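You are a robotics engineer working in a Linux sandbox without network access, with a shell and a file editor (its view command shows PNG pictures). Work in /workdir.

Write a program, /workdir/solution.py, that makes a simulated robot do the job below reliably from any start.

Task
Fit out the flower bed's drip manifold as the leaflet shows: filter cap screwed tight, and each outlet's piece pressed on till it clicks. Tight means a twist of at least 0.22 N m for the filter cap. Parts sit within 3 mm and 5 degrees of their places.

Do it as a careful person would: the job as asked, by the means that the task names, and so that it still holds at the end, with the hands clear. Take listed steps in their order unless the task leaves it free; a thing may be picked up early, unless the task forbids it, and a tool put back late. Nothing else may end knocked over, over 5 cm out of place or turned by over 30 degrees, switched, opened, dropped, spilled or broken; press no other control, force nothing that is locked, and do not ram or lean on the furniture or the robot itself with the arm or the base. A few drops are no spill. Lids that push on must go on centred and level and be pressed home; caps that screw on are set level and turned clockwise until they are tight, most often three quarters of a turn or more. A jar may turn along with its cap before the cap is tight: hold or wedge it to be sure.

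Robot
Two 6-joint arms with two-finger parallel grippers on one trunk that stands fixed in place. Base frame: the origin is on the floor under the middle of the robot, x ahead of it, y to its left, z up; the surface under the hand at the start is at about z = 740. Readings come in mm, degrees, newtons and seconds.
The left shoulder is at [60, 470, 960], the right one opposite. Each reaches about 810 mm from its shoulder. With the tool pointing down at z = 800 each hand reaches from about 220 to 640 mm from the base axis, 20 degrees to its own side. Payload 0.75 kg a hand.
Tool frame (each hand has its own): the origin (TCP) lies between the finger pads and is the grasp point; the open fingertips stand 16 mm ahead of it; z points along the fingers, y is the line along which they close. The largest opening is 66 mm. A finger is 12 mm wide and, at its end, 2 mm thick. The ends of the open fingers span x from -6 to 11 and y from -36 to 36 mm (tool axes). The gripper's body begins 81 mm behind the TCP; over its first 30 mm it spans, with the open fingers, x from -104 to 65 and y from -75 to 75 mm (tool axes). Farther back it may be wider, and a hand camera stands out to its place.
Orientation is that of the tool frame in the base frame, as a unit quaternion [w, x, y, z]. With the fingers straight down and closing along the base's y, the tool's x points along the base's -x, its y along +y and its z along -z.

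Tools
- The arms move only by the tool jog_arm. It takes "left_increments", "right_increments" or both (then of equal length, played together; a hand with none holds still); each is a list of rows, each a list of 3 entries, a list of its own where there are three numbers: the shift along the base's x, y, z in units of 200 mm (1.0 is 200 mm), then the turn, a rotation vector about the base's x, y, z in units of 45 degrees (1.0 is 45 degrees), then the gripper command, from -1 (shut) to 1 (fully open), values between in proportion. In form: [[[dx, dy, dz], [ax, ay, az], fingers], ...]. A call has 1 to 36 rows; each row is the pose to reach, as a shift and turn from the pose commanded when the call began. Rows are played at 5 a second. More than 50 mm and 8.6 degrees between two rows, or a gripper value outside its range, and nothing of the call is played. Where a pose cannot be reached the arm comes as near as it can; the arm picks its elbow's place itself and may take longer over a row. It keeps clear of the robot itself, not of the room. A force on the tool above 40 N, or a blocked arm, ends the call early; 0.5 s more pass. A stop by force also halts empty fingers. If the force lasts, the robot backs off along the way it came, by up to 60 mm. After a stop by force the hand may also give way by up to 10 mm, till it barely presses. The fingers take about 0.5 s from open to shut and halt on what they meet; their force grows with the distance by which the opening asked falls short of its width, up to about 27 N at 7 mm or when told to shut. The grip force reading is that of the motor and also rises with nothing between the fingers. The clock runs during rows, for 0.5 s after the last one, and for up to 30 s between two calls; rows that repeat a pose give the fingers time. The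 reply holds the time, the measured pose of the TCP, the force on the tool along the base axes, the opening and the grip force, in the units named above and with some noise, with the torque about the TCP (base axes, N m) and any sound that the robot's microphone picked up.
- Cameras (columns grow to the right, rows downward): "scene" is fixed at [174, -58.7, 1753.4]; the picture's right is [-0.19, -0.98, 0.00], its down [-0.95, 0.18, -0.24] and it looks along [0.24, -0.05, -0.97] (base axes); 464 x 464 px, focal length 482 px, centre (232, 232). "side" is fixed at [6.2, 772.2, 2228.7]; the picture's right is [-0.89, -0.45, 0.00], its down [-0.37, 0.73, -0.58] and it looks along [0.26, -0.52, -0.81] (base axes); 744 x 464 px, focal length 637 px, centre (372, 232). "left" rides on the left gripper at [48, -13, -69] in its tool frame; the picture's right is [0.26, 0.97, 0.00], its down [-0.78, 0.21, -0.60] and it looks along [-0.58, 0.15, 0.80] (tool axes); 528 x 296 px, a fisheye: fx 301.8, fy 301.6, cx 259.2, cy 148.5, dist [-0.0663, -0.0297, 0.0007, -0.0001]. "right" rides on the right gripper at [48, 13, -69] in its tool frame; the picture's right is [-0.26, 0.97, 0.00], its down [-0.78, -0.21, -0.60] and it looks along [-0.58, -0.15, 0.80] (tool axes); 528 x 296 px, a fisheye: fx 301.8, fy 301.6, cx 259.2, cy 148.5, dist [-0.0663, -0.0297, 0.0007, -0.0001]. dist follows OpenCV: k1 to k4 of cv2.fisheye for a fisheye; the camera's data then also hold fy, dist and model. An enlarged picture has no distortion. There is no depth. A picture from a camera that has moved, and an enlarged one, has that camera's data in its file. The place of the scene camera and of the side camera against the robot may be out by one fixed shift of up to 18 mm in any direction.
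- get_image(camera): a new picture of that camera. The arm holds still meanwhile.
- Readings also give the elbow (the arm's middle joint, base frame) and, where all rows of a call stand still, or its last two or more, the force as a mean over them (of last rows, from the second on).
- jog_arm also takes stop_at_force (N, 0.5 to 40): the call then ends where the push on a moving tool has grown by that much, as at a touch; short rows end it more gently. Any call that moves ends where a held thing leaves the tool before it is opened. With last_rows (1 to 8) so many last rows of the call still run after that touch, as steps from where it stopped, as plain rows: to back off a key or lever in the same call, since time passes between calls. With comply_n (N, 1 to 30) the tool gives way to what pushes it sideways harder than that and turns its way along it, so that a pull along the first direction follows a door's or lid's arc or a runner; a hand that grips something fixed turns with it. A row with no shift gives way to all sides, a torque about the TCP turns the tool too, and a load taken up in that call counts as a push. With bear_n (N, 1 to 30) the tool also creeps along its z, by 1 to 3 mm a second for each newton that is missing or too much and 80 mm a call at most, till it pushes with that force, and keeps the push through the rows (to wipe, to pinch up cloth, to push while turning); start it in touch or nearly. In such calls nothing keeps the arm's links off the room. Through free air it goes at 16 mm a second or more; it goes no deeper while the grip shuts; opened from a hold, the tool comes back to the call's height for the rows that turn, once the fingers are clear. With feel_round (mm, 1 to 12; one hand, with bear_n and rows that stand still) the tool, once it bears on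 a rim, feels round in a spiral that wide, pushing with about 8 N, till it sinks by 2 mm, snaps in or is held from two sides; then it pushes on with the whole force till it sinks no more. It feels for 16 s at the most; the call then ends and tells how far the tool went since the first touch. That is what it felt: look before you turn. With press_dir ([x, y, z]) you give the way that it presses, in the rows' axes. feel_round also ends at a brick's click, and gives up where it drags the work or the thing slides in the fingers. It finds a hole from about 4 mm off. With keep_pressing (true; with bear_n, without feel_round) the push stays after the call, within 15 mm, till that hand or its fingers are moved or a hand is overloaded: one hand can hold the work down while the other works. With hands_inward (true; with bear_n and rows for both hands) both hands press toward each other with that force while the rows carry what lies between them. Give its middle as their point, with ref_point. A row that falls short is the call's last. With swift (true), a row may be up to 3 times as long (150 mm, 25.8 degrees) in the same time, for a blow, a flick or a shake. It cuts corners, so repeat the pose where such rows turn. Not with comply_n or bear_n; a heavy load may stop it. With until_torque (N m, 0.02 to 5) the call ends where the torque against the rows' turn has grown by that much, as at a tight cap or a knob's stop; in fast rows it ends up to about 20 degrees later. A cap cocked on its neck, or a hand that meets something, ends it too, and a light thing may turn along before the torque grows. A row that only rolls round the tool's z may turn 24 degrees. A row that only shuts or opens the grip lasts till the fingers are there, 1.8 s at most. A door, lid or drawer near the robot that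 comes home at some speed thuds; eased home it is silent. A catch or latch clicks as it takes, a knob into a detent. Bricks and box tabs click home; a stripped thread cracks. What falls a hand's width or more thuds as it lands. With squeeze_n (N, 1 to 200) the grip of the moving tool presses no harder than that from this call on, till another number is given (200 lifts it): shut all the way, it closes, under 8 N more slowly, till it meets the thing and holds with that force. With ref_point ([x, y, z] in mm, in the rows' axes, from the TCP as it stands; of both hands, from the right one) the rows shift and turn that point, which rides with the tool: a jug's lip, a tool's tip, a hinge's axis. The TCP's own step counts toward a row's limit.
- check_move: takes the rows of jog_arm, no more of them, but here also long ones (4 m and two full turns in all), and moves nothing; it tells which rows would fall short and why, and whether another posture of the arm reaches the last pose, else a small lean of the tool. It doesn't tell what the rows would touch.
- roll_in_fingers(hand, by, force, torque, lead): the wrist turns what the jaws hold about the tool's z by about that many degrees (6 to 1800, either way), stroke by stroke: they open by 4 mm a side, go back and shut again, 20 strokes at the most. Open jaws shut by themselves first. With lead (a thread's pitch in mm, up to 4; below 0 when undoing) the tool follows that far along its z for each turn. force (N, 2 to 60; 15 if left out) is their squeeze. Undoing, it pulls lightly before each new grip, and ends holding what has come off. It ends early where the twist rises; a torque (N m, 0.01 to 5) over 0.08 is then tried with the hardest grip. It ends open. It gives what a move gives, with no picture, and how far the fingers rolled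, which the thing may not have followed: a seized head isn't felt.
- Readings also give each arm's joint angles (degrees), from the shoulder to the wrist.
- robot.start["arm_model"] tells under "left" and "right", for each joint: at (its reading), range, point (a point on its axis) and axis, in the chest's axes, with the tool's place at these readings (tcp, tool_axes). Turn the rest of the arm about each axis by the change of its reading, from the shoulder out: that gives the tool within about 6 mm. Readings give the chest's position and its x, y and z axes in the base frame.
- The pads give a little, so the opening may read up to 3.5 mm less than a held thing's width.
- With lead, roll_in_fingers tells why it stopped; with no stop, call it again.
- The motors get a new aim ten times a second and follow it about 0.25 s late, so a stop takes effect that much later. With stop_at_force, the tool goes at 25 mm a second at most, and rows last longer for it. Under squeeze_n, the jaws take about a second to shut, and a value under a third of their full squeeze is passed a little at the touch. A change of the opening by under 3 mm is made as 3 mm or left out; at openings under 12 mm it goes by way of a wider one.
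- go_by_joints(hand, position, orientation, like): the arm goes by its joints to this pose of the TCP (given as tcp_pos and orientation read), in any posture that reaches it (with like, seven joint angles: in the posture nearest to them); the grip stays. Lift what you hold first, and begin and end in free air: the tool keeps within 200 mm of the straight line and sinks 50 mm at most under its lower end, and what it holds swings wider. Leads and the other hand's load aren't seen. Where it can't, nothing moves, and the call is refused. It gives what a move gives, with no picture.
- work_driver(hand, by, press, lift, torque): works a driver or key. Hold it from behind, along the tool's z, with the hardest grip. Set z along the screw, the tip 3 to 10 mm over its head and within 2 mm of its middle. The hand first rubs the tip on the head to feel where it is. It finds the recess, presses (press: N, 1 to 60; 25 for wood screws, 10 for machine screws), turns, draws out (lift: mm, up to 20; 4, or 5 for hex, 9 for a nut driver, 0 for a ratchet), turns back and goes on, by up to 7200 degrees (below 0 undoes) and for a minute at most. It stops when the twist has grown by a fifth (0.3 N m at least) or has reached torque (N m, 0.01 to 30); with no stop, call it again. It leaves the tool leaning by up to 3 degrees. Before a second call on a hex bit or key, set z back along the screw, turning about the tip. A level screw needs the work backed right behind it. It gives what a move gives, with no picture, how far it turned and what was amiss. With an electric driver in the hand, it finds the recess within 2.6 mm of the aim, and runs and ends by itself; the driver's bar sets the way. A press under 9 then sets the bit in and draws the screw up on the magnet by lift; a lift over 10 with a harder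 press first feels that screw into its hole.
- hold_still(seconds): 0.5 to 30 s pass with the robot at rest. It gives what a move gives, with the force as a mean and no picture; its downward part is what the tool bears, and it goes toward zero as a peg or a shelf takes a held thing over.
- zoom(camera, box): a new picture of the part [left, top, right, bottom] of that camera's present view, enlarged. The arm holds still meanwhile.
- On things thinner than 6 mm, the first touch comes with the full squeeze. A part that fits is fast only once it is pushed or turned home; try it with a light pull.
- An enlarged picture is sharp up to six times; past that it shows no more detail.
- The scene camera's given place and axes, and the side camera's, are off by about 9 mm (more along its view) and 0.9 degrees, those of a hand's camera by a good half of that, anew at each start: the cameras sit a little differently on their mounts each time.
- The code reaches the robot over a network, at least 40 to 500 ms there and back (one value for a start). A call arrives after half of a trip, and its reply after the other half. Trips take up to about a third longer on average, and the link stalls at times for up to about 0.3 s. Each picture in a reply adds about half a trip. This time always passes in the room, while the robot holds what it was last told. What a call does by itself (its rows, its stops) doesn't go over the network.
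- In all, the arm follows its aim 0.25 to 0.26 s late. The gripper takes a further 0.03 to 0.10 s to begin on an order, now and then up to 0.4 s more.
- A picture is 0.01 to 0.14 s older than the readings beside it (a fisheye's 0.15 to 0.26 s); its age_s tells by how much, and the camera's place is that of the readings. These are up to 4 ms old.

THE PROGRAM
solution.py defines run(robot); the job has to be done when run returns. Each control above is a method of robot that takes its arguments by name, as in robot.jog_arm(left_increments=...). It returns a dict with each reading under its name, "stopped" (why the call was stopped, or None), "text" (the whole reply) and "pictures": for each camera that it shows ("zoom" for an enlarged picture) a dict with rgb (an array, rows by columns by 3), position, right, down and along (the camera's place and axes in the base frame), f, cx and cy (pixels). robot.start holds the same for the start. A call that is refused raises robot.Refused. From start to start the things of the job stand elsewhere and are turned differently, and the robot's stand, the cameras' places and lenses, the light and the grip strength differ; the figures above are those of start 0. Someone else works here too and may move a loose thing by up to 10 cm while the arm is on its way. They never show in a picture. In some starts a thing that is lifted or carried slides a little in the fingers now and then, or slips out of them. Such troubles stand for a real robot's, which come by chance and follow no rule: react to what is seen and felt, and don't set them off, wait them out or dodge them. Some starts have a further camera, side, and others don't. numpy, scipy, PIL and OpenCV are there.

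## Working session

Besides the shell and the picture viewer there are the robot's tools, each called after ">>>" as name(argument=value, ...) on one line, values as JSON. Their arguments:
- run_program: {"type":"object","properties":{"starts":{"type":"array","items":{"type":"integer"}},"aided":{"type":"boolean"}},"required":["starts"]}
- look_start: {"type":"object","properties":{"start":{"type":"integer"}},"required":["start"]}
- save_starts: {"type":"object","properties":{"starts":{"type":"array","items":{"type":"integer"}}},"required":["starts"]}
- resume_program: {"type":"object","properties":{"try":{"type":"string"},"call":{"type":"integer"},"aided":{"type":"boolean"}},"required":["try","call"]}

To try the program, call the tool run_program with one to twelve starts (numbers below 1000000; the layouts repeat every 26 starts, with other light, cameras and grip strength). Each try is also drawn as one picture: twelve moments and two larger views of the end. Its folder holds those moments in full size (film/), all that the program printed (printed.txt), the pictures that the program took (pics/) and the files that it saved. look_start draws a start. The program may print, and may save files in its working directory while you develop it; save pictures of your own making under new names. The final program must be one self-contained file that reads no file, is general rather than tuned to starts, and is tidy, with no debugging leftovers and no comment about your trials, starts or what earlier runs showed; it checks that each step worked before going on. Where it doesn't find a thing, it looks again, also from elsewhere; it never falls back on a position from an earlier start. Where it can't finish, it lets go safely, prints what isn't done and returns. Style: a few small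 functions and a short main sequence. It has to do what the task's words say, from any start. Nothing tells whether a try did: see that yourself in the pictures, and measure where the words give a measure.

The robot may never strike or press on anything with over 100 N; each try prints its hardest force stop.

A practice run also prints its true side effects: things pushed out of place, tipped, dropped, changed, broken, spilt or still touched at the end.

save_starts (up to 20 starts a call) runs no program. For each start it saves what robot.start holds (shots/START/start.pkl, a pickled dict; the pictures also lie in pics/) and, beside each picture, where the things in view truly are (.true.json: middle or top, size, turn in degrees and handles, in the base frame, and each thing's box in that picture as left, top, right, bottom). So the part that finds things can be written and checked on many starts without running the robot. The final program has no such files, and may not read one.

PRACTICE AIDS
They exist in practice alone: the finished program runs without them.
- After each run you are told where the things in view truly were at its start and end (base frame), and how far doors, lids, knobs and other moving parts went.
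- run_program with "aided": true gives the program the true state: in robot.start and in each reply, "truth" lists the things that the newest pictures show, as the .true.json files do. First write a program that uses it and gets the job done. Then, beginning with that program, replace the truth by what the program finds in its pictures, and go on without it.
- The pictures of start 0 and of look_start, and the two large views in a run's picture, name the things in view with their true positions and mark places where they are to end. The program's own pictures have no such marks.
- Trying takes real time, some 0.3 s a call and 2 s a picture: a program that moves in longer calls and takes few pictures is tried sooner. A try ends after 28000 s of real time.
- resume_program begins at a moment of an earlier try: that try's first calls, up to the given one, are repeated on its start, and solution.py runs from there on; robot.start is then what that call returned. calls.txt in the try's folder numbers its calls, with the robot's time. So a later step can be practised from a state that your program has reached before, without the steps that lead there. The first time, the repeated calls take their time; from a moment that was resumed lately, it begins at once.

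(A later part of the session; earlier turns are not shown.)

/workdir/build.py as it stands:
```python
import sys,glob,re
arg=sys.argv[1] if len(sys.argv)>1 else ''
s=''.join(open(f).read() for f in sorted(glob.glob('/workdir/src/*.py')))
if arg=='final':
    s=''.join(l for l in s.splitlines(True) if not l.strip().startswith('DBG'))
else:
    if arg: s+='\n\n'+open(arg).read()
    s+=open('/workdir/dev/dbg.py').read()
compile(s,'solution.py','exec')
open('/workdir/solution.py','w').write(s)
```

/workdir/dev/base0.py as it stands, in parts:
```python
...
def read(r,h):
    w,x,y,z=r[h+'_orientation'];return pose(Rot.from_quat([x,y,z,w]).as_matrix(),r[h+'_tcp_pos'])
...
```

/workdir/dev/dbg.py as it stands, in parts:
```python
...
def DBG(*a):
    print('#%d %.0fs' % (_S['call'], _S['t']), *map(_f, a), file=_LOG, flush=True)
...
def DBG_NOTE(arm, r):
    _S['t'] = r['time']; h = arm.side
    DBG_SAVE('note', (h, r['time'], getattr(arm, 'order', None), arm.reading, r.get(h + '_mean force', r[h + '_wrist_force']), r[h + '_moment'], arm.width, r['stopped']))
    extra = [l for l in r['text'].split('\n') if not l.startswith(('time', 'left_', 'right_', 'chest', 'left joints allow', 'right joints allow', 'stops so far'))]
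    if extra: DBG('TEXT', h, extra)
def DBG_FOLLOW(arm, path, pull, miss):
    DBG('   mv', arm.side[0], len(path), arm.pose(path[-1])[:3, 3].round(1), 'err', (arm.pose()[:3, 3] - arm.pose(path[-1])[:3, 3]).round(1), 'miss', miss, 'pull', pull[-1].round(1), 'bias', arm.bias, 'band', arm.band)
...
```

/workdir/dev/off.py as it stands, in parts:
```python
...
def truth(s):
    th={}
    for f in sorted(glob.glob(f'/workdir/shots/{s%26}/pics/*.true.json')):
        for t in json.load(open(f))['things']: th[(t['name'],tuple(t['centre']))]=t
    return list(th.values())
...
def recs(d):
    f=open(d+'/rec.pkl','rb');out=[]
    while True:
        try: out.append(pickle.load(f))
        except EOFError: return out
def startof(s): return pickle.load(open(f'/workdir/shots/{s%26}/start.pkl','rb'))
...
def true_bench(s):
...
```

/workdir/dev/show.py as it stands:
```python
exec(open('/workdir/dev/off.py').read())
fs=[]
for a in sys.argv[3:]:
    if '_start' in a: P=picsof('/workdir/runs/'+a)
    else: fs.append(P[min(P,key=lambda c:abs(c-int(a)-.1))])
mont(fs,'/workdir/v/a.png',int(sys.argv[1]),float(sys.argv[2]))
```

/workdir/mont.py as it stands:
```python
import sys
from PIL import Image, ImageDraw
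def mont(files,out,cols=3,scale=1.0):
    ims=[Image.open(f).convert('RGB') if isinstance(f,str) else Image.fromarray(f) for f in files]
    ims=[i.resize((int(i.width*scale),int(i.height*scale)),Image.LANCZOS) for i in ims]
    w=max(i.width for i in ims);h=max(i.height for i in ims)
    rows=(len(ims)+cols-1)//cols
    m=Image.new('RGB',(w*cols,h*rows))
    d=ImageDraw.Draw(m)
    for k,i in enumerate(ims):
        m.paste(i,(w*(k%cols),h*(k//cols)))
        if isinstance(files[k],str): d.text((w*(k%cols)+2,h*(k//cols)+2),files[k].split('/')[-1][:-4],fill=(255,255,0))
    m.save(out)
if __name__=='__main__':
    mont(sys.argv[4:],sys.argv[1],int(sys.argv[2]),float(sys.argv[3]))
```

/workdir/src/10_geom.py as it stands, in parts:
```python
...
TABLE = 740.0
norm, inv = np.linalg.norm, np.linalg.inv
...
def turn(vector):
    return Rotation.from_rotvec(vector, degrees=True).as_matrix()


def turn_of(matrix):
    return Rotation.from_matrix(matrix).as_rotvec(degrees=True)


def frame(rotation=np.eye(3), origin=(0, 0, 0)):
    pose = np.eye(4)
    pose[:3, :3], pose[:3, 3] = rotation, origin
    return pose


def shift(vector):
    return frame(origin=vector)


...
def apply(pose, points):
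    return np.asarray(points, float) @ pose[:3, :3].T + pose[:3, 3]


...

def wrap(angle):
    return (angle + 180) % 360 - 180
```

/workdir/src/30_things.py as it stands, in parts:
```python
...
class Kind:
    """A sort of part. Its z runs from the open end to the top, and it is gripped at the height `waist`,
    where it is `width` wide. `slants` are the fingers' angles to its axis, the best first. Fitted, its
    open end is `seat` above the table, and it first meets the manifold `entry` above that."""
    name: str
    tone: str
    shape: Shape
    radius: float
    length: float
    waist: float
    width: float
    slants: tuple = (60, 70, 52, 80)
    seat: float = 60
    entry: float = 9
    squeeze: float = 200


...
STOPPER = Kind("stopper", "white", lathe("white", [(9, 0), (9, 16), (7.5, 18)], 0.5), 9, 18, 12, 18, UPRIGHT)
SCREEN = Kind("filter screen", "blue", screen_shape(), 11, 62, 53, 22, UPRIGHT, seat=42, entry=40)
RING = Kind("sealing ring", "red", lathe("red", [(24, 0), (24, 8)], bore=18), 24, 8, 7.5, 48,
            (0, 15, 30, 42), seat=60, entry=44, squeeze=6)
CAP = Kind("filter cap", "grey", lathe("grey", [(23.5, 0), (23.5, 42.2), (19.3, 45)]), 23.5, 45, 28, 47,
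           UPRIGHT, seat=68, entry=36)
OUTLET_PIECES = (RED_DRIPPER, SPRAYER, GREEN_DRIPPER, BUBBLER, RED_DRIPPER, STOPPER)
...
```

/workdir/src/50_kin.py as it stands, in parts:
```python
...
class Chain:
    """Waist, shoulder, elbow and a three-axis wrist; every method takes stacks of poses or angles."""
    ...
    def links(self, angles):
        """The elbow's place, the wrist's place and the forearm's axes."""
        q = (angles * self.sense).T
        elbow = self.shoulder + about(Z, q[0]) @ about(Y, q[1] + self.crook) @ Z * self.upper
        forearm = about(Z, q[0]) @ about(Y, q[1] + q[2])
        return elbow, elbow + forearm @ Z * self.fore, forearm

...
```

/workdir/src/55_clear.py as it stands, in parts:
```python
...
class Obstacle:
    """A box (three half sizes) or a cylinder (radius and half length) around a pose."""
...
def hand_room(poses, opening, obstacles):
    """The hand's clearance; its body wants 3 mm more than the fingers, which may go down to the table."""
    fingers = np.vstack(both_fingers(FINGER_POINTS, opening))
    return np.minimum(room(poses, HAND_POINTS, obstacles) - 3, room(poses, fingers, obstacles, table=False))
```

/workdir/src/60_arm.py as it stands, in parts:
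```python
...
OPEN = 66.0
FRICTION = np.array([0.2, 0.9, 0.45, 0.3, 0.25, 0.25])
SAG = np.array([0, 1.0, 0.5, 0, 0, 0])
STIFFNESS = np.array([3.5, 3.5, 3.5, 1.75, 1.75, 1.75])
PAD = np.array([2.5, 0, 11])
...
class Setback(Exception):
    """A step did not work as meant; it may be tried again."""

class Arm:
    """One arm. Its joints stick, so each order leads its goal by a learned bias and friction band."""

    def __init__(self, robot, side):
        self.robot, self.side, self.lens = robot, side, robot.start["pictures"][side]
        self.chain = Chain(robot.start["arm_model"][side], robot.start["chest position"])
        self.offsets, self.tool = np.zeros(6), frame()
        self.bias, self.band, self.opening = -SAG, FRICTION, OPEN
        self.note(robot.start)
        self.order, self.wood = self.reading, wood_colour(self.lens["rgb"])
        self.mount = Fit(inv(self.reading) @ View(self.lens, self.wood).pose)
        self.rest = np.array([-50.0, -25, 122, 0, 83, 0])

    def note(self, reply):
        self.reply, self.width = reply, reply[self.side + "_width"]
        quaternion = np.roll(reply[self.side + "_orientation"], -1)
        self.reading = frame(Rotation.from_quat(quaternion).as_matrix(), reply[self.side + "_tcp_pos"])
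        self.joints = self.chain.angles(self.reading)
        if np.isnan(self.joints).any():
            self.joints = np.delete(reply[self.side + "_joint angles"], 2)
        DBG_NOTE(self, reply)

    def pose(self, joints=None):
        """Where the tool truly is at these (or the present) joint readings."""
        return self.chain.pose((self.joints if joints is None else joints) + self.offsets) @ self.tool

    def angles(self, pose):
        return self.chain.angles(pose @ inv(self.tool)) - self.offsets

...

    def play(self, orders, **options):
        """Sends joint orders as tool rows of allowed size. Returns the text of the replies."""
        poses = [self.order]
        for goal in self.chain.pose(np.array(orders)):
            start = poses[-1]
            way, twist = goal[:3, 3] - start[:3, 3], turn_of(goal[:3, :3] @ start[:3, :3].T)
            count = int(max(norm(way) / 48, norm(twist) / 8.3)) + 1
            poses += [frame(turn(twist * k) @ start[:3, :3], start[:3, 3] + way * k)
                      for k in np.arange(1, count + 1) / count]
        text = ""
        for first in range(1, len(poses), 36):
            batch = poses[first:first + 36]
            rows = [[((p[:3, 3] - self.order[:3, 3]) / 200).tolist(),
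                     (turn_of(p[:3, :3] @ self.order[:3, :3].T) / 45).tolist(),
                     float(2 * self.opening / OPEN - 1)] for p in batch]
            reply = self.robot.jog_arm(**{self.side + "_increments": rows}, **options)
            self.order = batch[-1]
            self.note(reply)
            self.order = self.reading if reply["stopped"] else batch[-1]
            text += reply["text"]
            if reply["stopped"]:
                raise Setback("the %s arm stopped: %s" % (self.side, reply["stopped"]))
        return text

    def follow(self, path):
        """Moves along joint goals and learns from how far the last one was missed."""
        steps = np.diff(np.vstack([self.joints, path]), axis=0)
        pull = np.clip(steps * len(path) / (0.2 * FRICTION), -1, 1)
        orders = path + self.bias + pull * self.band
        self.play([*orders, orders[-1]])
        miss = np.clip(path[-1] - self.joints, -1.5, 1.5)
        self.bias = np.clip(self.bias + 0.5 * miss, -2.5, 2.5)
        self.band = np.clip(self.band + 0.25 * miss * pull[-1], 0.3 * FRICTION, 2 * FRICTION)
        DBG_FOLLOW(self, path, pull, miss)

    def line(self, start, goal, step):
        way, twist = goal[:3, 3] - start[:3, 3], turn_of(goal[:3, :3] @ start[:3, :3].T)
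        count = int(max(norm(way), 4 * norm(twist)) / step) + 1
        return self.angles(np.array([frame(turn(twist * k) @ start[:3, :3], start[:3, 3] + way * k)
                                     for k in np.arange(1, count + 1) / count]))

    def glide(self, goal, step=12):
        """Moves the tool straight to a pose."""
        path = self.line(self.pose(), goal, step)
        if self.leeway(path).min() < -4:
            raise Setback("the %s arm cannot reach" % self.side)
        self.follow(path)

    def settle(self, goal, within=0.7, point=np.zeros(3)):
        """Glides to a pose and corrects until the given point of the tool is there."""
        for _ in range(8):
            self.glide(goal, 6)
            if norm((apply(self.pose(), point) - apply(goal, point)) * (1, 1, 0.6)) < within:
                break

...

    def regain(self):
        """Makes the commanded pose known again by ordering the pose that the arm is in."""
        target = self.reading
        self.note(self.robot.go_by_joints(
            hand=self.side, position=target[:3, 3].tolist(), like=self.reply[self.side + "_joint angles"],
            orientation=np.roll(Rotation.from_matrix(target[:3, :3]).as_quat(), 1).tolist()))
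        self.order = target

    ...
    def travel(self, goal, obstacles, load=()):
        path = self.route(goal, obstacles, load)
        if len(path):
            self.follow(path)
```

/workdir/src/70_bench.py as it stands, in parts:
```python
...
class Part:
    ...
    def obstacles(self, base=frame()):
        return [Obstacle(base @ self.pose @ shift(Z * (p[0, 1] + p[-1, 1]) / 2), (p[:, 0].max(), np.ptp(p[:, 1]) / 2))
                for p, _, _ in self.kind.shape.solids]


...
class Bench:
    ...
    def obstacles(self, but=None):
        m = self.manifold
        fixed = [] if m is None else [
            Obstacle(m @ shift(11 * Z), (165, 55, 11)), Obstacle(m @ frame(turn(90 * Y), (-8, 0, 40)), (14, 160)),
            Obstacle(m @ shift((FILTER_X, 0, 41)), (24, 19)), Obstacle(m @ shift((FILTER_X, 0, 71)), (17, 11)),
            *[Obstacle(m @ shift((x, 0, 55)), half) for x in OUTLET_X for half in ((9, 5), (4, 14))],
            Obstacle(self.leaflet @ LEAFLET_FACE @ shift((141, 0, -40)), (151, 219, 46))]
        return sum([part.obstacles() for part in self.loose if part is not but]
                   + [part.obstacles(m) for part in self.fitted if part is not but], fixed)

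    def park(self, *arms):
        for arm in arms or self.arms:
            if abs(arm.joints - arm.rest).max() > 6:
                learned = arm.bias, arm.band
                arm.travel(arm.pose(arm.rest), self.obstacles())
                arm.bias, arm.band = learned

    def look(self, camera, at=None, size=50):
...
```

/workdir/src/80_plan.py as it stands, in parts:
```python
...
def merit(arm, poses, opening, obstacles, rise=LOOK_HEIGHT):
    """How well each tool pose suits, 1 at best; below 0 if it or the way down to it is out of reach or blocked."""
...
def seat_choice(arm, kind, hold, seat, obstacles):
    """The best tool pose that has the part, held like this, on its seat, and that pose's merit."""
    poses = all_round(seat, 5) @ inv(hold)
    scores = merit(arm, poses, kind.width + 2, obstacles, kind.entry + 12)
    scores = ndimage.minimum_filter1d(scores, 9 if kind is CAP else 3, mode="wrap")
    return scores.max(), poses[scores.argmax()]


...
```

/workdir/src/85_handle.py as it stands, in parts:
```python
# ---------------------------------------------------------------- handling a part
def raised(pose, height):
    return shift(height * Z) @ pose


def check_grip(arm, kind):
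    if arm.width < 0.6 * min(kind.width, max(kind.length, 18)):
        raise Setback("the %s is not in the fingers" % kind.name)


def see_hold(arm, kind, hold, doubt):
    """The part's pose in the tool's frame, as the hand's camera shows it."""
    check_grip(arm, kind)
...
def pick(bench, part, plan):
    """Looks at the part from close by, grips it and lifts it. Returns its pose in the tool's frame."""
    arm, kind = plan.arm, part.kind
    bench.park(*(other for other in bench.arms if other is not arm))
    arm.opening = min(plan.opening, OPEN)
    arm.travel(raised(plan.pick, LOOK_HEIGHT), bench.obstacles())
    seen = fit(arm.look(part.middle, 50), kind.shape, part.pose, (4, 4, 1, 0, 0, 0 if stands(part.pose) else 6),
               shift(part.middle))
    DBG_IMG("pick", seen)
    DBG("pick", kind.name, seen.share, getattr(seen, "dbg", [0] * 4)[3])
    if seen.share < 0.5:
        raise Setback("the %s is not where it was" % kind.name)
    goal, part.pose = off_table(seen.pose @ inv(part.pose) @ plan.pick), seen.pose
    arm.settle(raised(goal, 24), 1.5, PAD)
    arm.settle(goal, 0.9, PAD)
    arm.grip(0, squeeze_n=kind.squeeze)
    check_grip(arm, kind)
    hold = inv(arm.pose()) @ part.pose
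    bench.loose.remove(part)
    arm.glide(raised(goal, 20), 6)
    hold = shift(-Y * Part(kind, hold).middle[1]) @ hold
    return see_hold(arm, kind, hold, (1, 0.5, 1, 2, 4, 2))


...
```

```bash
cd /workdir && sed -n 212,232p runs/011_start1/log.txt | cut -c1-170; cat > /tmp/a.py <<'E'
exec(open('/workdir/dev/off.py').read())
np.set_printoptions(precision=1,suppress=True)
b=true_bench(1);a=b.arms[1]
for n,c,x in recs('runs/011_start1'):
    if n=='note' and 231<=c<=243:
        q=a.chain.angles(x[2]);e,w,_=a.chain.links(q);print(c,x[2][:3,3],x[2][:3,2].round(2),q,e,w)
print(a.chain.limits,a.chain.shoulder)
E
python3 /tmp/a.py; python3 dev/show.py 3 0.8 011_start1 88 94 5
```

```text
#223 508s press 28 off [-0.48 -1.51 -1.37] F [11.83, 11.31, 32.53] M [0.34, -0.08, -0.12] w 20.50
#227 514s    mv r 6 [523.2  25.9 870.8] err [-0.  -0.6 -5.7] miss [-0.01 -0.63  0.41 -0.84 -0.24  0.73] pull [ 0.  -1.  -0.7  1.   1.  -1. ] bias [-0.05 -1.74 -0.29 -0.5 
#229 514s TRUTH [([499.0, 92.0, 816.0], 0, -150.0), ([531.0, 28.0, 816.0], 0, -165.0), ([403.0, -241.0, 751.0], 90, -20.0)] [([522.0, 47.0, 781.0], 0, -63.0)]
#229 514s PLAN bubbler right 0.52 False
#230 522s    mv r 27 [319.9  -8.8 800.4] err [ 0.3 -0.4 -0.9] miss [-0.03  0.03 -0.33  0.35  0.33 -0.38] pull [-1.  1. -1. -1. -1.  1.] bias [-0.06 -1.73 -0.45 -0.32  0.0
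#231 522s pick bubbler 0.94 [ 2.17 -0.87  0.94 -0.   -0.   -0.51]
#232 524s    mv r 3 [322.1  -9.5 785.3] err [0.1 0.2 2.8] miss [-0.04  0.34 -0.13  0.12 -0.08  0.  ] pull [-1.   1.  -1.   0.8 -1.   1. ] bias [-0.08 -1.55 -0.52 -0.26  0
#233 525s    mv r 1 [322.1  -9.5 785.3] err [1.2 1.5 1.7] miss [0.07 0.1  0.17 0.05 0.18 0.22] pull [-0.9  1.  -1.   1.  -1.   0. ] bias [-0.04 -1.5  -0.43 -0.23  0.09  0
#234 526s    mv r 1 [322.1  -9.5 785.3] err [1.6 0.8 0.5] miss [ 0.14 -0.    0.12  0.09  0.24  0.2 ] pull [1.  0.6 1.  0.8 1.  1. ] bias [ 0.02 -1.5  -0.37 -0.19  0.21  0
#235 528s    mv r 1 [322.1  -9.5 785.3] err [ 1.1 -0.   0.6] miss [ 0.15 -0.02  0.19 -0.12 -0.1   0.06] pull [ 1. -0.  1.  1.  1.  1.] bias [ 0.1  -1.51 -0.27 -0.25  0.16
#236 529s TEXT right ["right hand out of reach, approached as far as the arm can: row 1 (row 1: the arm would meet the robot's body; short by 11.0 mm and 1.0 degrees)"]
#236 529s    mv r 5 [322.1  -9.5 761.3] err [ 1.7  1.4 24.2] miss [ 0.17  1.5   0.17 -0.74 -1.5   1.41] pull [ 1.  1. -1. -1. -1.  1.] bias [ 0.19 -0.76 -0.19 -0.62 -0.59
#237 530s TEXT right ["right hand out of reach, approached as far as the arm can: row 3 (row 3: the arm would meet the robot's body; short by 6.0 mm and 0.0 degrees)"]
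#237 530s    mv r 5 [322.1  -9.5 761.3] err [ 1.3 -3.4 20.8] miss [ 0.19  1.5  -0.77 -0.35 -1.5   0.47] pull [ 1.   1.  -0.1 -1.  -1.   1. ] bias [ 0.28 -0.01 -0.57 -0.8 
#238 532s TEXT right ["right hand out of reach, approached as far as the arm can: row 4 (row 4: the arm would meet the robot's body; short by 5.0 mm and 0.0 degrees)"]
#238 532s    mv r 4 [322.1  -9.5 761.3] err [ 1.8 -2.8 21.1] miss [ 0.23  1.5  -0.76 -0.32 -1.5   0.83] pull [ 1.  1. -1. -1. -1.  1.] bias [ 0.39  0.74 -0.95 -0.96 -2.09
#239 534s TEXT right ["right hand out of reach, approached as far as the arm can: row 4 (row 4: the arm would meet the robot's body; short by 4.0 mm and 0.0 degrees)"]
#239 534s    mv r 4 [322.1  -9.5 761.3] err [ 2.3  0.8 23. ] miss [ 0.11  1.5  -0.38 -0.08 -1.37  0.85] pull [ 1.  1. -1. -1. -1.  1.] bias [ 0.45  1.49 -1.14 -1.   -2.5 
#240 535s TEXT right ["right hand out of reach, approached as far as the arm can: row 4 (row 4: the arm would meet the robot's body; short by 6.0 mm and 0.0 degrees)"]
#240 535s    mv r 4 [322.1  -9.5 761.3] err [ 2.2  4.7 24.3] miss [ 0.01  1.5   0.1  -0.15 -1.08  0.47] pull [ 1.  1. -1. -1. -1.  1.] bias [ 0.45  2.24 -1.09 -1.07 -2.5 
#241 537s TEXT right ["right hand out of reach, approached as far as the arm can: row 4 (row 4: the arm would meet the robot's body; short by 5.0 mm and 0.0 degrees)"]
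232 [328.8  -7.1 792.1] [ 0.5 -0.2 -0.9] [ 70.5  49.3  69.5 -32.7  66.1 -73.2] [ 149.  -219.  1110.3] [236.9  28.7 965.7]
233 [328.6  -7.2 789.9] [ 0.5 -0.2 -0.9] [ 70.5  49.6  69.4 -32.6  66.  -73.3] [ 149.3 -218.4 1109.1] [237.1  29.  963.8]
234 [325.5  -9.6 791.3] [ 0.5 -0.2 -0.9] [ 70.7  49.1  70.2 -32.6  66.3 -73.1] [ 147.8 -219.3 1111.6] [234.3  27.8 965. ]
235 [325.   -7.9 798.5] [ 0.5 -0.2 -0.9] [ 70.8  48.2  70.3 -32.5  66.4 -73. ] [ 146.6 -221.3 1115.4] [233.3  27.7 972.4]
236 [325.   -6.7 764.7] [ 0.5 -0.2 -0.9] [ 70.9  52.4  69.4 -33.4  64.  -71.4] [ 149.6 -211.1 1096. ] [233.   29.9 938.2]
237 [323.6  -8.6 752.6] [ 0.5 -0.2 -0.9] [ 71.   53.5  69.9 -34.   62.9 -70.4] [ 149.8 -208.5 1090.6] [231.2  28.6 925.7]
238 [323.8  -3.8 748.6] [ 0.5 -0.2 -0.9] [ 71.2  54.2  69.1 -34.3  62.2 -70.1] [ 149.7 -206.6 1086.9] [230.5  30.5 921.8]
239 [323.4   0.1 744.1] [ 0.5 -0.2 -0.9] [ 71.4  55.   68.6 -34.5  61.4 -69.7] [ 149.5 -204.8 1083.2] [229.4  32.1 917.4]
240 [322.6   0.8 738.3] [ 0.5 -0.2 -0.9] [ 71.4  55.7  68.3 -34.6  61.  -69.3] [ 149.6 -203.1 1079.6] [228.7  32.6 911.7]
241 [323.9  -4.6 730.6] [ 0.5 -0.2 -0.9] [ 71.1  56.5  68.5 -34.7  61.  -69. ] [ 151.5 -202.1 1075.9] [230.9  30.4 903.8]
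242 [321.9  -0.3 730.9] [ 0.5 -0.2 -0.9] [ 71.5  56.8  67.9 -34.8  61.  -68.9] [ 149.8 -201.  1074.6] [227.8  33.1 903.9]
243 [321.7   2.4 732.6] [ 0.5 -0.2 -0.9] [ 71.6  56.8  67.5 -34.7  61.  -68.8] [ 149.4 -200.9 1074.6] [227.5  34.5 905.7]
[[-175. -104.    2. -175. -105. -175.]
 [ 175.   70.  178.  175.  126.  175.]] [  60.  -470.   959.9]
```

View /workdir/v/a.png

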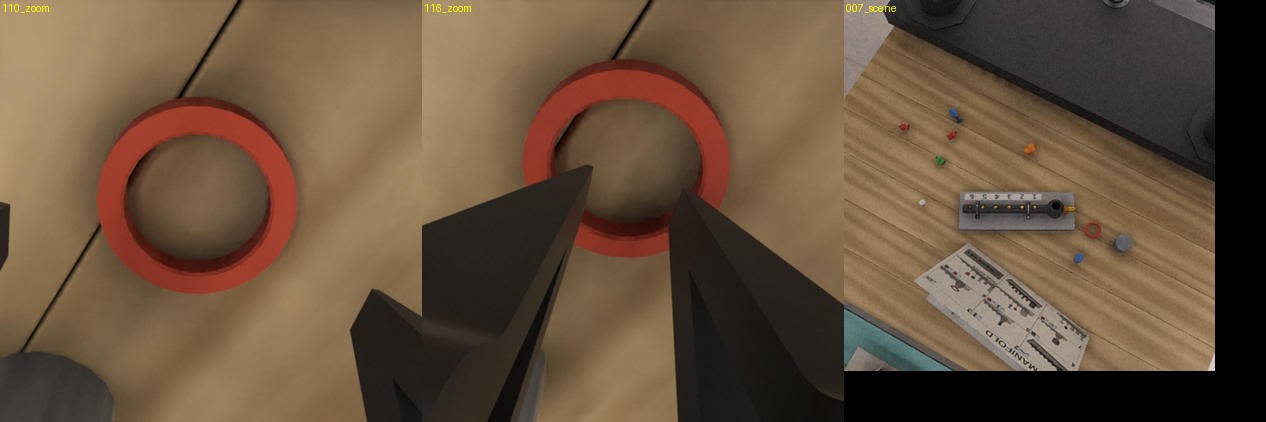

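```bash
cd /workdir && cat > /tmp/a.py <<'E'
exec(open('/workdir/dev/off.py').read())
np.set_printoptions(precision=1,suppress=True)
import re
for d in ('runs/011_start1','runs/011_start20'):
    c0=int(re.search(r'#(\d+) \d+s PLAN sealing',open(d+'/log.txt').read())[1])
    for n,c,x in recs(d):
        if n=='note' and c0<c<=c0+13: print(c,x[1],x[3][:3,3],x[6],x[7])
E
python3 /tmp/a.py
```

```text
87 183.5 [464.1 260.1 800.4] 66.0 None
89 185.8 [464.5 260.4 783.6] 66.0 None
90 187.0 [461.2 261.1 783.3] 66.0 None
91 189.1 [462.9 261.5 760. ] 66.0 None
92 190.9 [463.5 261.5 759.9] 47.7 None
93 192.9 [463.2 260.  780.5] 20.3 None
95 194.6 [462.3 260.5 778.7] 0.4 None
96 196.4 [462.5 260.4 778.2] 49.5 None
97 198.7 [461.2 260.9 823.8] 49.5 None
98 205.6 [466.  347.4 818.1] 65.5 None
85 193.5 [572.7 130.6 799.8] 66.1 None
87 195.8 [569.8 131.4 777.4] 66.1 None
88 197.2 [573.4 130.  785.4] 66.1 None
89 198.5 [573.7 130.2 782.2] 66.1 None
90 200.3 [571.9 128.7 760.7] 66.1 None
91 201.6 [572.2 129.3 758.3] 66.1 None
92 203.5 [573.  128.3 759.8] 45.1 None
93 205.5 [573.3 128.2 776.1] 28.0 None
95 207.3 [571.8 129.4 771.5] 28.0 None
96 209.2 [572.7 128.8 773.6] 50.0 None
97 211.4 [572.9 127.8 817.8] 50.0 None
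```

```bash
cd /workdir && python3 dev/show.py 3 0.8 011_start20 86 94; grep -A14 "PLAN sealing" runs/011_start20/log.txt | grep -v " mv " | cut -c1-200; ls runs/011_start20/ | grep -v jpg
```

```text
#84 188s PLAN sealing ring left 0.11 False
#86 194s pick sealing ring 0.88 [-0.31  0.33  0.78  0.    0.    0.  ]
#94 206s hold sealing ring 0.13 24.31 [-0.41 -0.03  0.1  -0.06  1.71  0.01] width 28.00
#97 211s PLAN filter cap left 0.70 False
#99 215s pick filter cap 0.74 [ 0.78 -0.21  1.31  0.    0.    0.  ]
calls.txt
film
film.png
log.txt
pics
printed.txt
rec.pkl
solution.py
```

View /workdir/v/a.png

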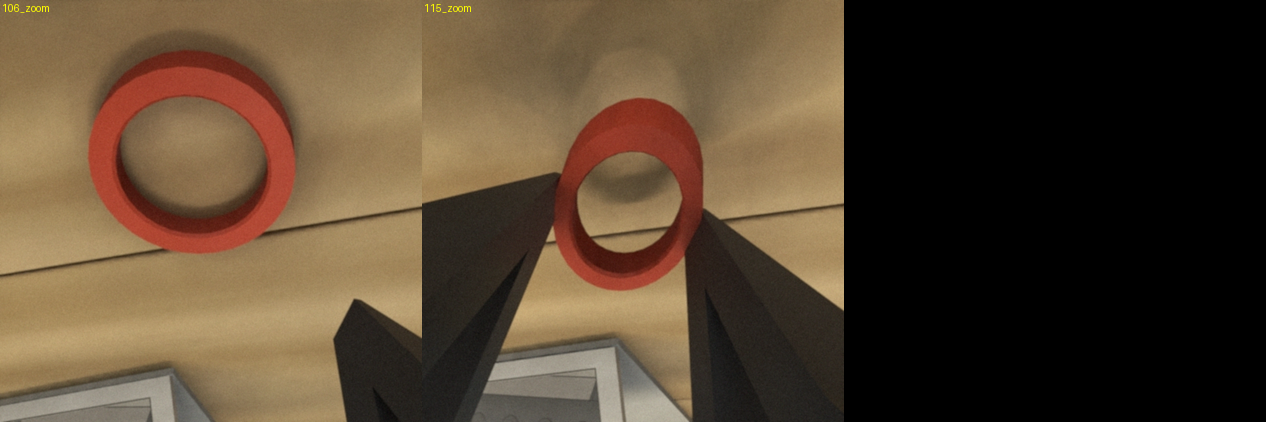

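```bash
cd /workdir; cat > dev/m_b.py <<'E'
import re
def run(robot):
    arm = Arm(robot, 'right'); arm.regain()
    for y in (-150,):
      for az, tilt in ((0, 0), (90, 0), (170, 0), (0, 30), (0, 45), (60, 30)):
        for z in (756, 800, 850):
            R = turn(az * Z) @ turn((180 - tilt) * Y); o = arm.order
            xs = 390 - 7 * np.arange(36)
            rows = [[((np.array([x, y, z]) - o[:3, 3]) / 200).tolist(), (turn_of(R @ o[:3, :3].T) / 45).tolist(), 0.3] for x in xs]
            t = robot.check_move(right_increments=rows)['text']
            DBG(y, az, tilt, z, t)
E
python3 build.py dev/m_b.py
```

```text
(no output)
```

>>> run_program(starts=[1])

```text
start 1: the program ran to its end; ended at 7 s after 19 calls; force stops 0; side effects: none; picture: runs/014_start1/film.png
truly, at the start (base frame, mm): drip manifold middle [519.0, 42.0, 781.0], turned -62.0 degrees; filter screen middle [560.0, 257.0, 771.0], turned -57.0 degrees; sealing ring middle [464.0, 260.0, 744.0], turned -85.0 degrees; filter cap middle [464.0, 350.0, 762.0], turned 119.0 degrees; dripper middle [449.0, -383.0, 751.0], turned 114.0 degrees; sprayer middle [344.0, -264.0, 750.0], turned 168.0 degrees; dripper middle [490.0, -233.0, 751.0], turned 79.0 degrees; bubbler middle [334.0, -13.0, 752.0], turned -22.0 degrees; dripper middle [403.0, -241.0, 751.0], turned -20.0 degrees; stopper middle [625.0, -211.0, 749.0], turned 79.0 degrees
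truly, at the end (base frame, mm): drip manifold middle [519.0, 42.0, 781.0], turned -62.0 degrees; filter screen middle [560.0, 257.0, 771.0], turned -57.0 degrees; sealing ring middle [464.0, 260.0, 744.0], turned -85.0 degrees; filter cap middle [464.0, 350.0, 762.0], turned 119.0 degrees; dripper middle [449.0, -383.0, 751.0], turned 114.0 degrees; sprayer middle [344.0, -264.0, 750.0], turned 168.0 degrees; dripper middle [490.0, -233.0, 751.0], turned 79.0 degrees; bubbler middle [334.0, -13.0, 752.0], turned -22.0 degrees; dripper middle [403.0, -241.0, 751.0], turned -20.0 degrees; stopper middle [625.0, -211.0, 749.0], turned 79.0 degrees
```

```bash
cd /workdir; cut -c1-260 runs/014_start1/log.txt
```

```text
#2 1s -150 0 0 756 right hand would fall short: row 23, 24, 25, 26, 27, 28, 29, 30, 31, 32, 33, 34, 35, 36 (row 23: the arm would meet the robot's body; short by 3.0 mm and 0.0 degrees; no clear posture reaches the last pose from here)
#3 1s -150 0 0 800 right hand would fall short: row 30, 31, 32, 33, 34, 35, 36 (row 30: the arm would meet the robot's body; short by 10.0 mm and 0.0 degrees; no clear posture reaches the last pose from here)
#4 1s -150 0 0 850 right hand would fall short: row 31, 32, 33, 34, 35, 36 (row 31: the arm would meet the robot's body; short by 7.0 mm and 0.0 degrees; no clear posture reaches the last pose from here)
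#5 1s -150 90 0 756 right hand would fall short: row 21, 22, 23, 24, 25, 26, 27, 28, 29, 30, 31, 32, 33, 34, 35, 36 (row 21: the arm would meet the robot's body; short by 3.0 mm and 0.0 degrees; no clear posture reaches the last pose from here)
#6 1s -150 90 0 800 right hand would fall short: row 24, 25, 26, 27, 28, 29, 30, 31, 32, 33, 34, 35, 36 (row 24: the arm would meet the robot's body; short by 6.0 mm and 0.0 degrees; no clear posture reaches the last pose from here)
#7 1s -150 90 0 850 right hand would fall short: row 27, 28, 29, 30, 31, 32, 33, 34, 35, 36 (row 27: the arm would meet the robot's body; short by 6.0 mm and 0.0 degrees; no clear posture reaches the last pose from here)
#8 1s -150 170 0 756 right hand would fall short: row 27, 28, 29, 30, 31, 32, 33, 34, 35, 36 (row 27: the arm would meet the robot's body; short by 6.0 mm and 0.0 degrees; no clear posture reaches the last pose from here)
#9 1s -150 170 0 800 right hand would fall short: row 28, 29, 30, 31, 32, 33, 34, 35, 36 (row 28: the arm would meet the robot's body; short by 6.0 mm and 0.0 degrees; no clear posture reaches the last pose from here)
#10 1s -150 170 0 850 right hand would fall short: row 31, 32, 33, 34, 35, 36 (row 31: the arm would meet the robot's body; short by 7.0 mm and 0.0 degrees; no clear posture reaches the last pose from here)
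#11 1s -150 0 30 756 right hand would fall short: row 18, 19, 20, 21, 22, 23, 24, 25, 26, 27, 28, 29, 30, 31, 32, 33, 34, 35, 36 (row 18: the arm would meet the robot's body; short by 4.0 mm and 0.0 degrees; no clear posture reaches the last pose from here)
#12 1s -150 0 30 800 right hand would fall short: row 20, 21, 22, 23, 24, 25, 26, 27, 28, 29, 30, 31, 32, 33, 34, 35, 36 (row 20: the arm would meet the robot's body; short by 9.0 mm and 0.0 degrees; no clear posture reaches the last pose from here)
#13 1s -150 0 30 850 right hand would fall short: row 32, 33, 34, 35, 36 (row 32: the arm would meet the robot's body; short by 7.0 mm and 0.0 degrees; no clear posture reaches the last pose from here)
#14 1s -150 0 45 756 right hand would fall short: row 13, 14, 15, 16, 17, 18, 19, 20, 21, 22, 23, 24, 25, 26, 27, 28, 29, 30, 31, 32, 33, 34, 35, 36 (row 13: the arm would meet the robot's body; short by 7.0 mm and 0.0 degrees; no clear posture reaches the las
#15 1s -150 0 45 800 right hand would fall short: row 17, 18, 19, 20, 21, 22, 23, 24, 25, 26, 27, 28, 29, 30, 31, 32, 33, 34, 35, 36 (row 17: the arm would meet the robot's body; short by 4.0 mm and 0.0 degrees; no clear posture reaches the last pose from here
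#16 1s -150 0 45 850 right hand would fall short: row 32, 33, 34, 35, 36 (row 32: the arm would meet the robot's body; short by 3.0 mm and 0.0 degrees; no clear posture reaches the last pose from here)
#17 1s -150 60 30 756 right hand would fall short: row 19, 20, 21, 22, 23, 24, 25, 26, 27, 28, 29, 30, 31, 32, 33, 34, 35, 36 (row 19: the arm would meet the robot's body; short by 10.0 mm and 0.0 degrees; no clear posture reaches the last pose from here)
#18 1s -150 60 30 800 right hand would fall short: row 21, 22, 23, 24, 25, 26, 27, 28, 29, 30, 31, 32, 33, 34, 35, 36 (row 21: the arm would meet the robot's body; short by 6.0 mm and 0.0 degrees; no clear posture reaches the last pose from here)
#19 1s -150 60 30 850 right hand would fall short: row 28, 29, 30, 31, 32, 33, 34, 35, 36 (row 28: the arm would meet the robot's body; short by 9.0 mm and 0.0 degrees; no clear posture reaches the last pose from here)
#19 1s real 6.02 cpu 0.47
```

```bash
cd /workdir && cat > /tmp/a.py <<'E'
exec(open('/workdir/dev/off.py').read())
np.set_printoptions(precision=1,suppress=True,linewidth=200)
import re
P=[]
for l in open('runs/014_start1/log.txt'):
    m=re.match(r'#\d+ \d+s (\S+) (\S+) (\S+) (\S+) right.*?row (\d+)',l)
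    if m:
        y,az,t,z,r=map(float,m.groups());P.append(frame(turn(az*Z)@turn((180-t)*Y),(390-7*(r-1.5),y,z)))
for n,c,x in recs('runs/011_start1'):
    if n=='note' and c==238: P.append(x[3])
P=np.array(P)
for x0,z0 in ((170,835),(180,840),(190,845)):
    print(hand_room(P,43,[Obstacle(shift((0,0,740)),(x0,700,z0-740))]))
for s in range(0,26,5): print(startof(s)['chest position'],Chain(startof(s)['arm_model']['left'],startof(s)['chest position']).shoulder)
print(sorted(min(t['centre'][0] for t in truth(s)) for s in range(26)))
E
python3 /tmp/a.py
```

```text
[ 1.8  0.4  4.   5.6 15.2 16.   1.6  4.5  7.8  7.2 -4.   2.3  8.7  8.6  3.5 -4.1 14.3  7.4  1.2]
[ -8.2  -9.6  -6.   -4.5   4.1   5.2  -8.4  -5.5  -1.   -2.8  -9.   -4.1  -2.2  -1.4  -4.1 -11.7   4.3  -0.5  -8.8]
[-15.3 -17.3 -11.  -12.   -4.   -4.8 -18.4 -15.  -11.  -12.8 -14.  -13.6  -8.6 -11.4  -9.8 -21.7  -5.7  -9.1 -18.8]
[0.0, 0.0, 959.8] [ 60.  470.  959.8]
[-0.1, -0.1, 960.0] [ 59.9 469.9 960. ]
[0.1, -0.1, 960.0] [ 60.1 469.9 960. ]
[-0.1, 0.0, 960.0] [ 59.9 470.  960. ]
[-0.1, 0.1, 959.9] [ 59.9 470.1 959.9]
[-0.1, -0.1, 960.1] [ 59.9 469.9 960.1]
[237.0, 244.0, 278.0, 278.0, 284.0, 296.0, 305.0, 307.0, 308.0, 311.0, 321.0, 323.0, 329.0, 334.0, 342.0, 348.0, 349.0, 356.0, 363.0, 371.0, 373.0, 375.0, 379.0, 382.0, 382.0, 421.0]
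```

```bash
cd /workdir && python3 - <<'E'
import re
def sub(f,a,b,n=1):
    s=open(f).read(); assert s.count(a)>=1,(f,a); open(f,'w').write(s.replace(a,b) if n==0 else s.replace(a,b,n))
open('dev/ed.py','w').write('''def sub(f,a,b):
    f='/workdir/src/'+[x for x in __import__('os').listdir('/workdir/src') if x.startswith(f)][0] if f[0].isdigit() else f
    s=open(f).read(); assert s.count(a)==1,(f,s.count(a),a); open(f,'w').write(s.replace(a,b))
def between(f,a,b,new):
    """replace from the start of a up to (not including) b; b=None: to the end"""
    f='/workdir/src/'+[x for x in __import__('os').listdir('/workdir/src') if x.startswith(f)][0] if f[0].isdigit() else f
    s=open(f).read(); assert s.count(a)==1,(f,s.count(a),a); i=s.index(a); j=len(s) if b is None else s.index(b,i+1); open(f,'w').write(s[:i]+new+s[j:])
''')
exec(open('dev/ed.py').read())
between('60','FRICTION = np','STIFFNESS =','''FRICTION = np.array([0.17, 1.2, 0.46, 0.1, 0.2, 0.16])
SMALLEST_STEP = np.array([0.05, 0.12, 0.08, 0.1, 0.1, 0.2])
''')
sub('60','''class Arm:
''','''def sag(joints):
    """How far the arm's weight drags each joint beyond its order."""
    upper, fore, roll, pitch = np.sin(np.radians([joints[..., 1] + 11.3, joints[..., 1] + joints[..., 2],
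                                                  joints[..., 3], joints[..., 4]]))
    return np.stack(np.broadcast_arrays(0, 1.43 * upper + 0.36 * fore, 0.43 * fore, -0.6 * fore * roll * pitch, 0, 0), -1)


class Arm:
''')
sub('60','self.bias, self.band, self.opening = -SAG, FRICTION, OPEN','self.bias, self.band, self.opening, self.clicks = np.zeros(6), FRICTION, OPEN, 0')
sub('60','''        DBG_NOTE(self, reply)''','''        self.clicks += any(sound in reply["text"].partition("heard")[2] for sound in ("snap", "click"))
        DBG_NOTE(self, reply)''')
between('60','    def play(','    def line(','''    def play(self, orders, **options):
        """Sends joint orders as tool rows of allowed size. Returns whether a wanted torque ended them."""
        poses = [self.order]
        for goal in self.chain.pose(np.array(orders)):
            poses.extend(straight(poses[-1], goal, 48, 8.3))
        for first in range(1, len(poses), 36):
            batch = poses[first:first + 36]
            rows = [[((p[:3, 3] - self.order[:3, 3]) / 200).round(9).tolist(),
                     (turn_of(p[:3, :3] @ self.order[:3, :3].T) / 45).round(9).tolist(),
                     float(2 * self.opening / OPEN - 1)] for p in batch]
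            self.note(self.robot.jog_arm(**{self.side + "_increments": rows}, **options))
            stopped = self.reply["stopped"]
            self.order = self.reading if stopped else batch[-1]
            if "out of reach" in self.reply["text"]:
                self.regain()
                raise Setback("the %s arm cannot reach" % self.side)
            if stopped and "torque" not in stopped:
                raise Setback("the %s arm stopped: %s" % (self.side, stopped))
            if stopped:
                return True
        return False

    def neutral(self, joints):
        """The order under which the joints rest at these angles without straining either way."""
        return joints - sag(joints) + self.bias

    def follow(self, path):
        """Moves along joint goals and learns from how far the last one was missed."""
        steps = np.diff(np.vstack([self.joints, path]), axis=0)
        pull = np.sign(steps) * (abs(steps) * len(path) > SMALLEST_STEP)
        orders = self.neutral(path) + pull * self.band
        self.play([*orders, *[orders[-1]] * 3])
        miss = np.clip(path[-1] - self.joints, -0.5, 0.5) * abs(pull[-1])
        DBG_FOLLOW(self, path, pull, miss)
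        self.bias = np.clip(self.bias + 0.25 * miss, -1, 1)
        self.band = np.clip(self.band + 0.15 * miss * pull[-1], 0.4 * FRICTION, 2 * FRICTION)

''')
between('60','    def line(','    def glide(','''    def line(self, start, goal, step):
        return self.angles(straight(start, goal, step, step / 4))

''')
between('60','    def settle(','    def regain(','''    def touch(self, goal, step=3):
        """Glides to a pose at which the tool may meet something, so that nothing is learned from a miss."""
        learned = self.bias, self.band
        self.glide(goal, step)
        self.bias, self.band = learned

    def settle(self, goal, within=0.7, point=PAD):
        """Glides to a pose and corrects until the given point of the tool is there."""
        for _ in range(6):
            self.glide(goal, 6)
            if norm((apply(self.pose(), point) - apply(goal, point)) * (1, 1, 0.6)) < within:
                break

    def relax(self):
        self.play([self.neutral(self.joints)] * 2)

    def grip(self, opening, **options):
        """Works the fingers while the arm keeps still."""
        self.opening = min(opening, OPEN)
        rows = [[[0, 0, 0], [0, 0, 0], float(2 * self.opening / OPEN - 1)]] * 5
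        self.note(self.robot.jog_arm(**{self.side + "_increments": rows}, **options))
        self.order = self.reading if self.reply["stopped"] else self.order

    def lean(self, joints, force):
        """How far beyond their neutral order the joints must go to push straight down with a force.
        Only the shoulder is driven past its friction, so the tool does not wander."""
        heights = self.pose(joints + 0.01 * np.eye(7, 6))[:, 2] @ np.r_[PAD, 1]
        torques = force * (heights[6] - heights[:6]) / np.radians(10)
        return torques / STIFFNESS + self.band * np.eye(6)[1]

    def press(self, joints, low, high):
        forces = [*np.arange(low, high, 1.5), high, high, high]
        self.play([self.neutral(joints) + self.lean(joints, force) for force in forces])

''')
sub('10','def wrap(angle):\n    return (angle + 180) % 360 - 180\n','''def raised(pose, height):
    return shift(height * Z) @ pose


def straight(start, goal, step, angle):
    """Evenly spaced poses after start up to goal, no farther apart than this step and angle."""
    way, twist = goal[:3, 3] - start[:3, 3], turn_of(goal[:3, :3] @ start[:3, :3].T)
    count = int(max(norm(way) / step, norm(twist) / angle)) + 1
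    return np.array([frame(turn(twist * k) @ start[:3, :3], start[:3, 3] + way * k)
                     for k in np.arange(1, count + 1) / count])
''')
sub('85','''def raised(pose, height):
    return shift(height * Z) @ pose


''','')
sub('70','''        fixed = [] if m is None else [
''','''        fixed = [] if m is None else [
            Obstacle(shift(TABLE * Z), (185, 700, 103)),
''')
sub('70','''                learned = arm.bias, arm.band
                arm.travel(arm.pose(arm.rest), self.obstacles())
                arm.bias, arm.band = learned
''','''                arm.travel(arm.pose(arm.rest), self.obstacles())
''')
sub('30','seat=42, entry=40)','seat=40, entry=42)')
sub('30','seat=60, entry=44, squeeze=6)','seat=60, entry=44, shut=45.5)')
sub('30','    squeeze: float = 200','    shut: float = 0')
sub('30','UPRIGHT, seat=68, entry=36)','UPRIGHT, seat=76, entry=28)')
sub('85','arm.grip(0, squeeze_n=kind.squeeze)','arm.grip(kind.shut)')
sub('85','arm.settle(raised(goal, 24), 1.5, PAD)','arm.settle(raised(goal, 24), 1.5)')
sub('85','arm.settle(goal, 0.9, PAD)','arm.settle(goal, 0.9)')
sub('80','merit(arm, poses, kind.width + 2, obstacles','merit(arm, poses, 2 * kind.radius + 2, obstacles')
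E
grep -n "wrap(" src/*.py; grep -n "stopper" runs/011_start*/log.txt | cut -c1-200; ls runs/011_start1/*.jpg | tail -4
```

```text
runs/011_start1/log.txt:48:#53 115s recognise [ 622.57 -209.53  760.  ] [(0.88, 'stopper', ([ 0.,  0., -1.]))]
runs/011_start1/log.txt:49:#54 115s recognise [642.37 694.01 760.  ] [(0.41, 'stopper', ([-1.,  0.,  0.]))]
runs/011_start1/log.txt:283:#296 620s PLAN stopper right 0.07 True
runs/011_start1/log.txt:285:#299 633s pick stopper 0.33 [4.17 4.21 0.44 0.   0.   0.  ]
runs/011_start20/log.txt:49:#55 126s recognise [ 463.08 -494.44  760.  ] [(1.0, 'stopper', ([ 0.,  0., -1.]))]
runs/011_start20/log.txt:287:#310 593s PLAN stopper right 0.12 True
runs/011_start20/log.txt:289:#313 610s pick stopper 0.55 [ 2.29  3.14 -0.85  0.    0.    0.  ]
runs/011_start20/log.txt:296:#321 622s hold stopper 0.26 28.51 [-0.43  0.08 -0.39 -0.12 -1.82  0.16] width 16.80
runs/011_start1/d0266_hold.jpg
runs/011_start1/d0270_seat.jpg
runs/011_start1/d0271_hold.jpg
runs/011_start1/d0299_pick.jpg
```

```bash
cd /workdir && python3 dev/show.py 3 0.8 011_start1 299 53 011_start20 313 321 55
```

```text
(no output)
```

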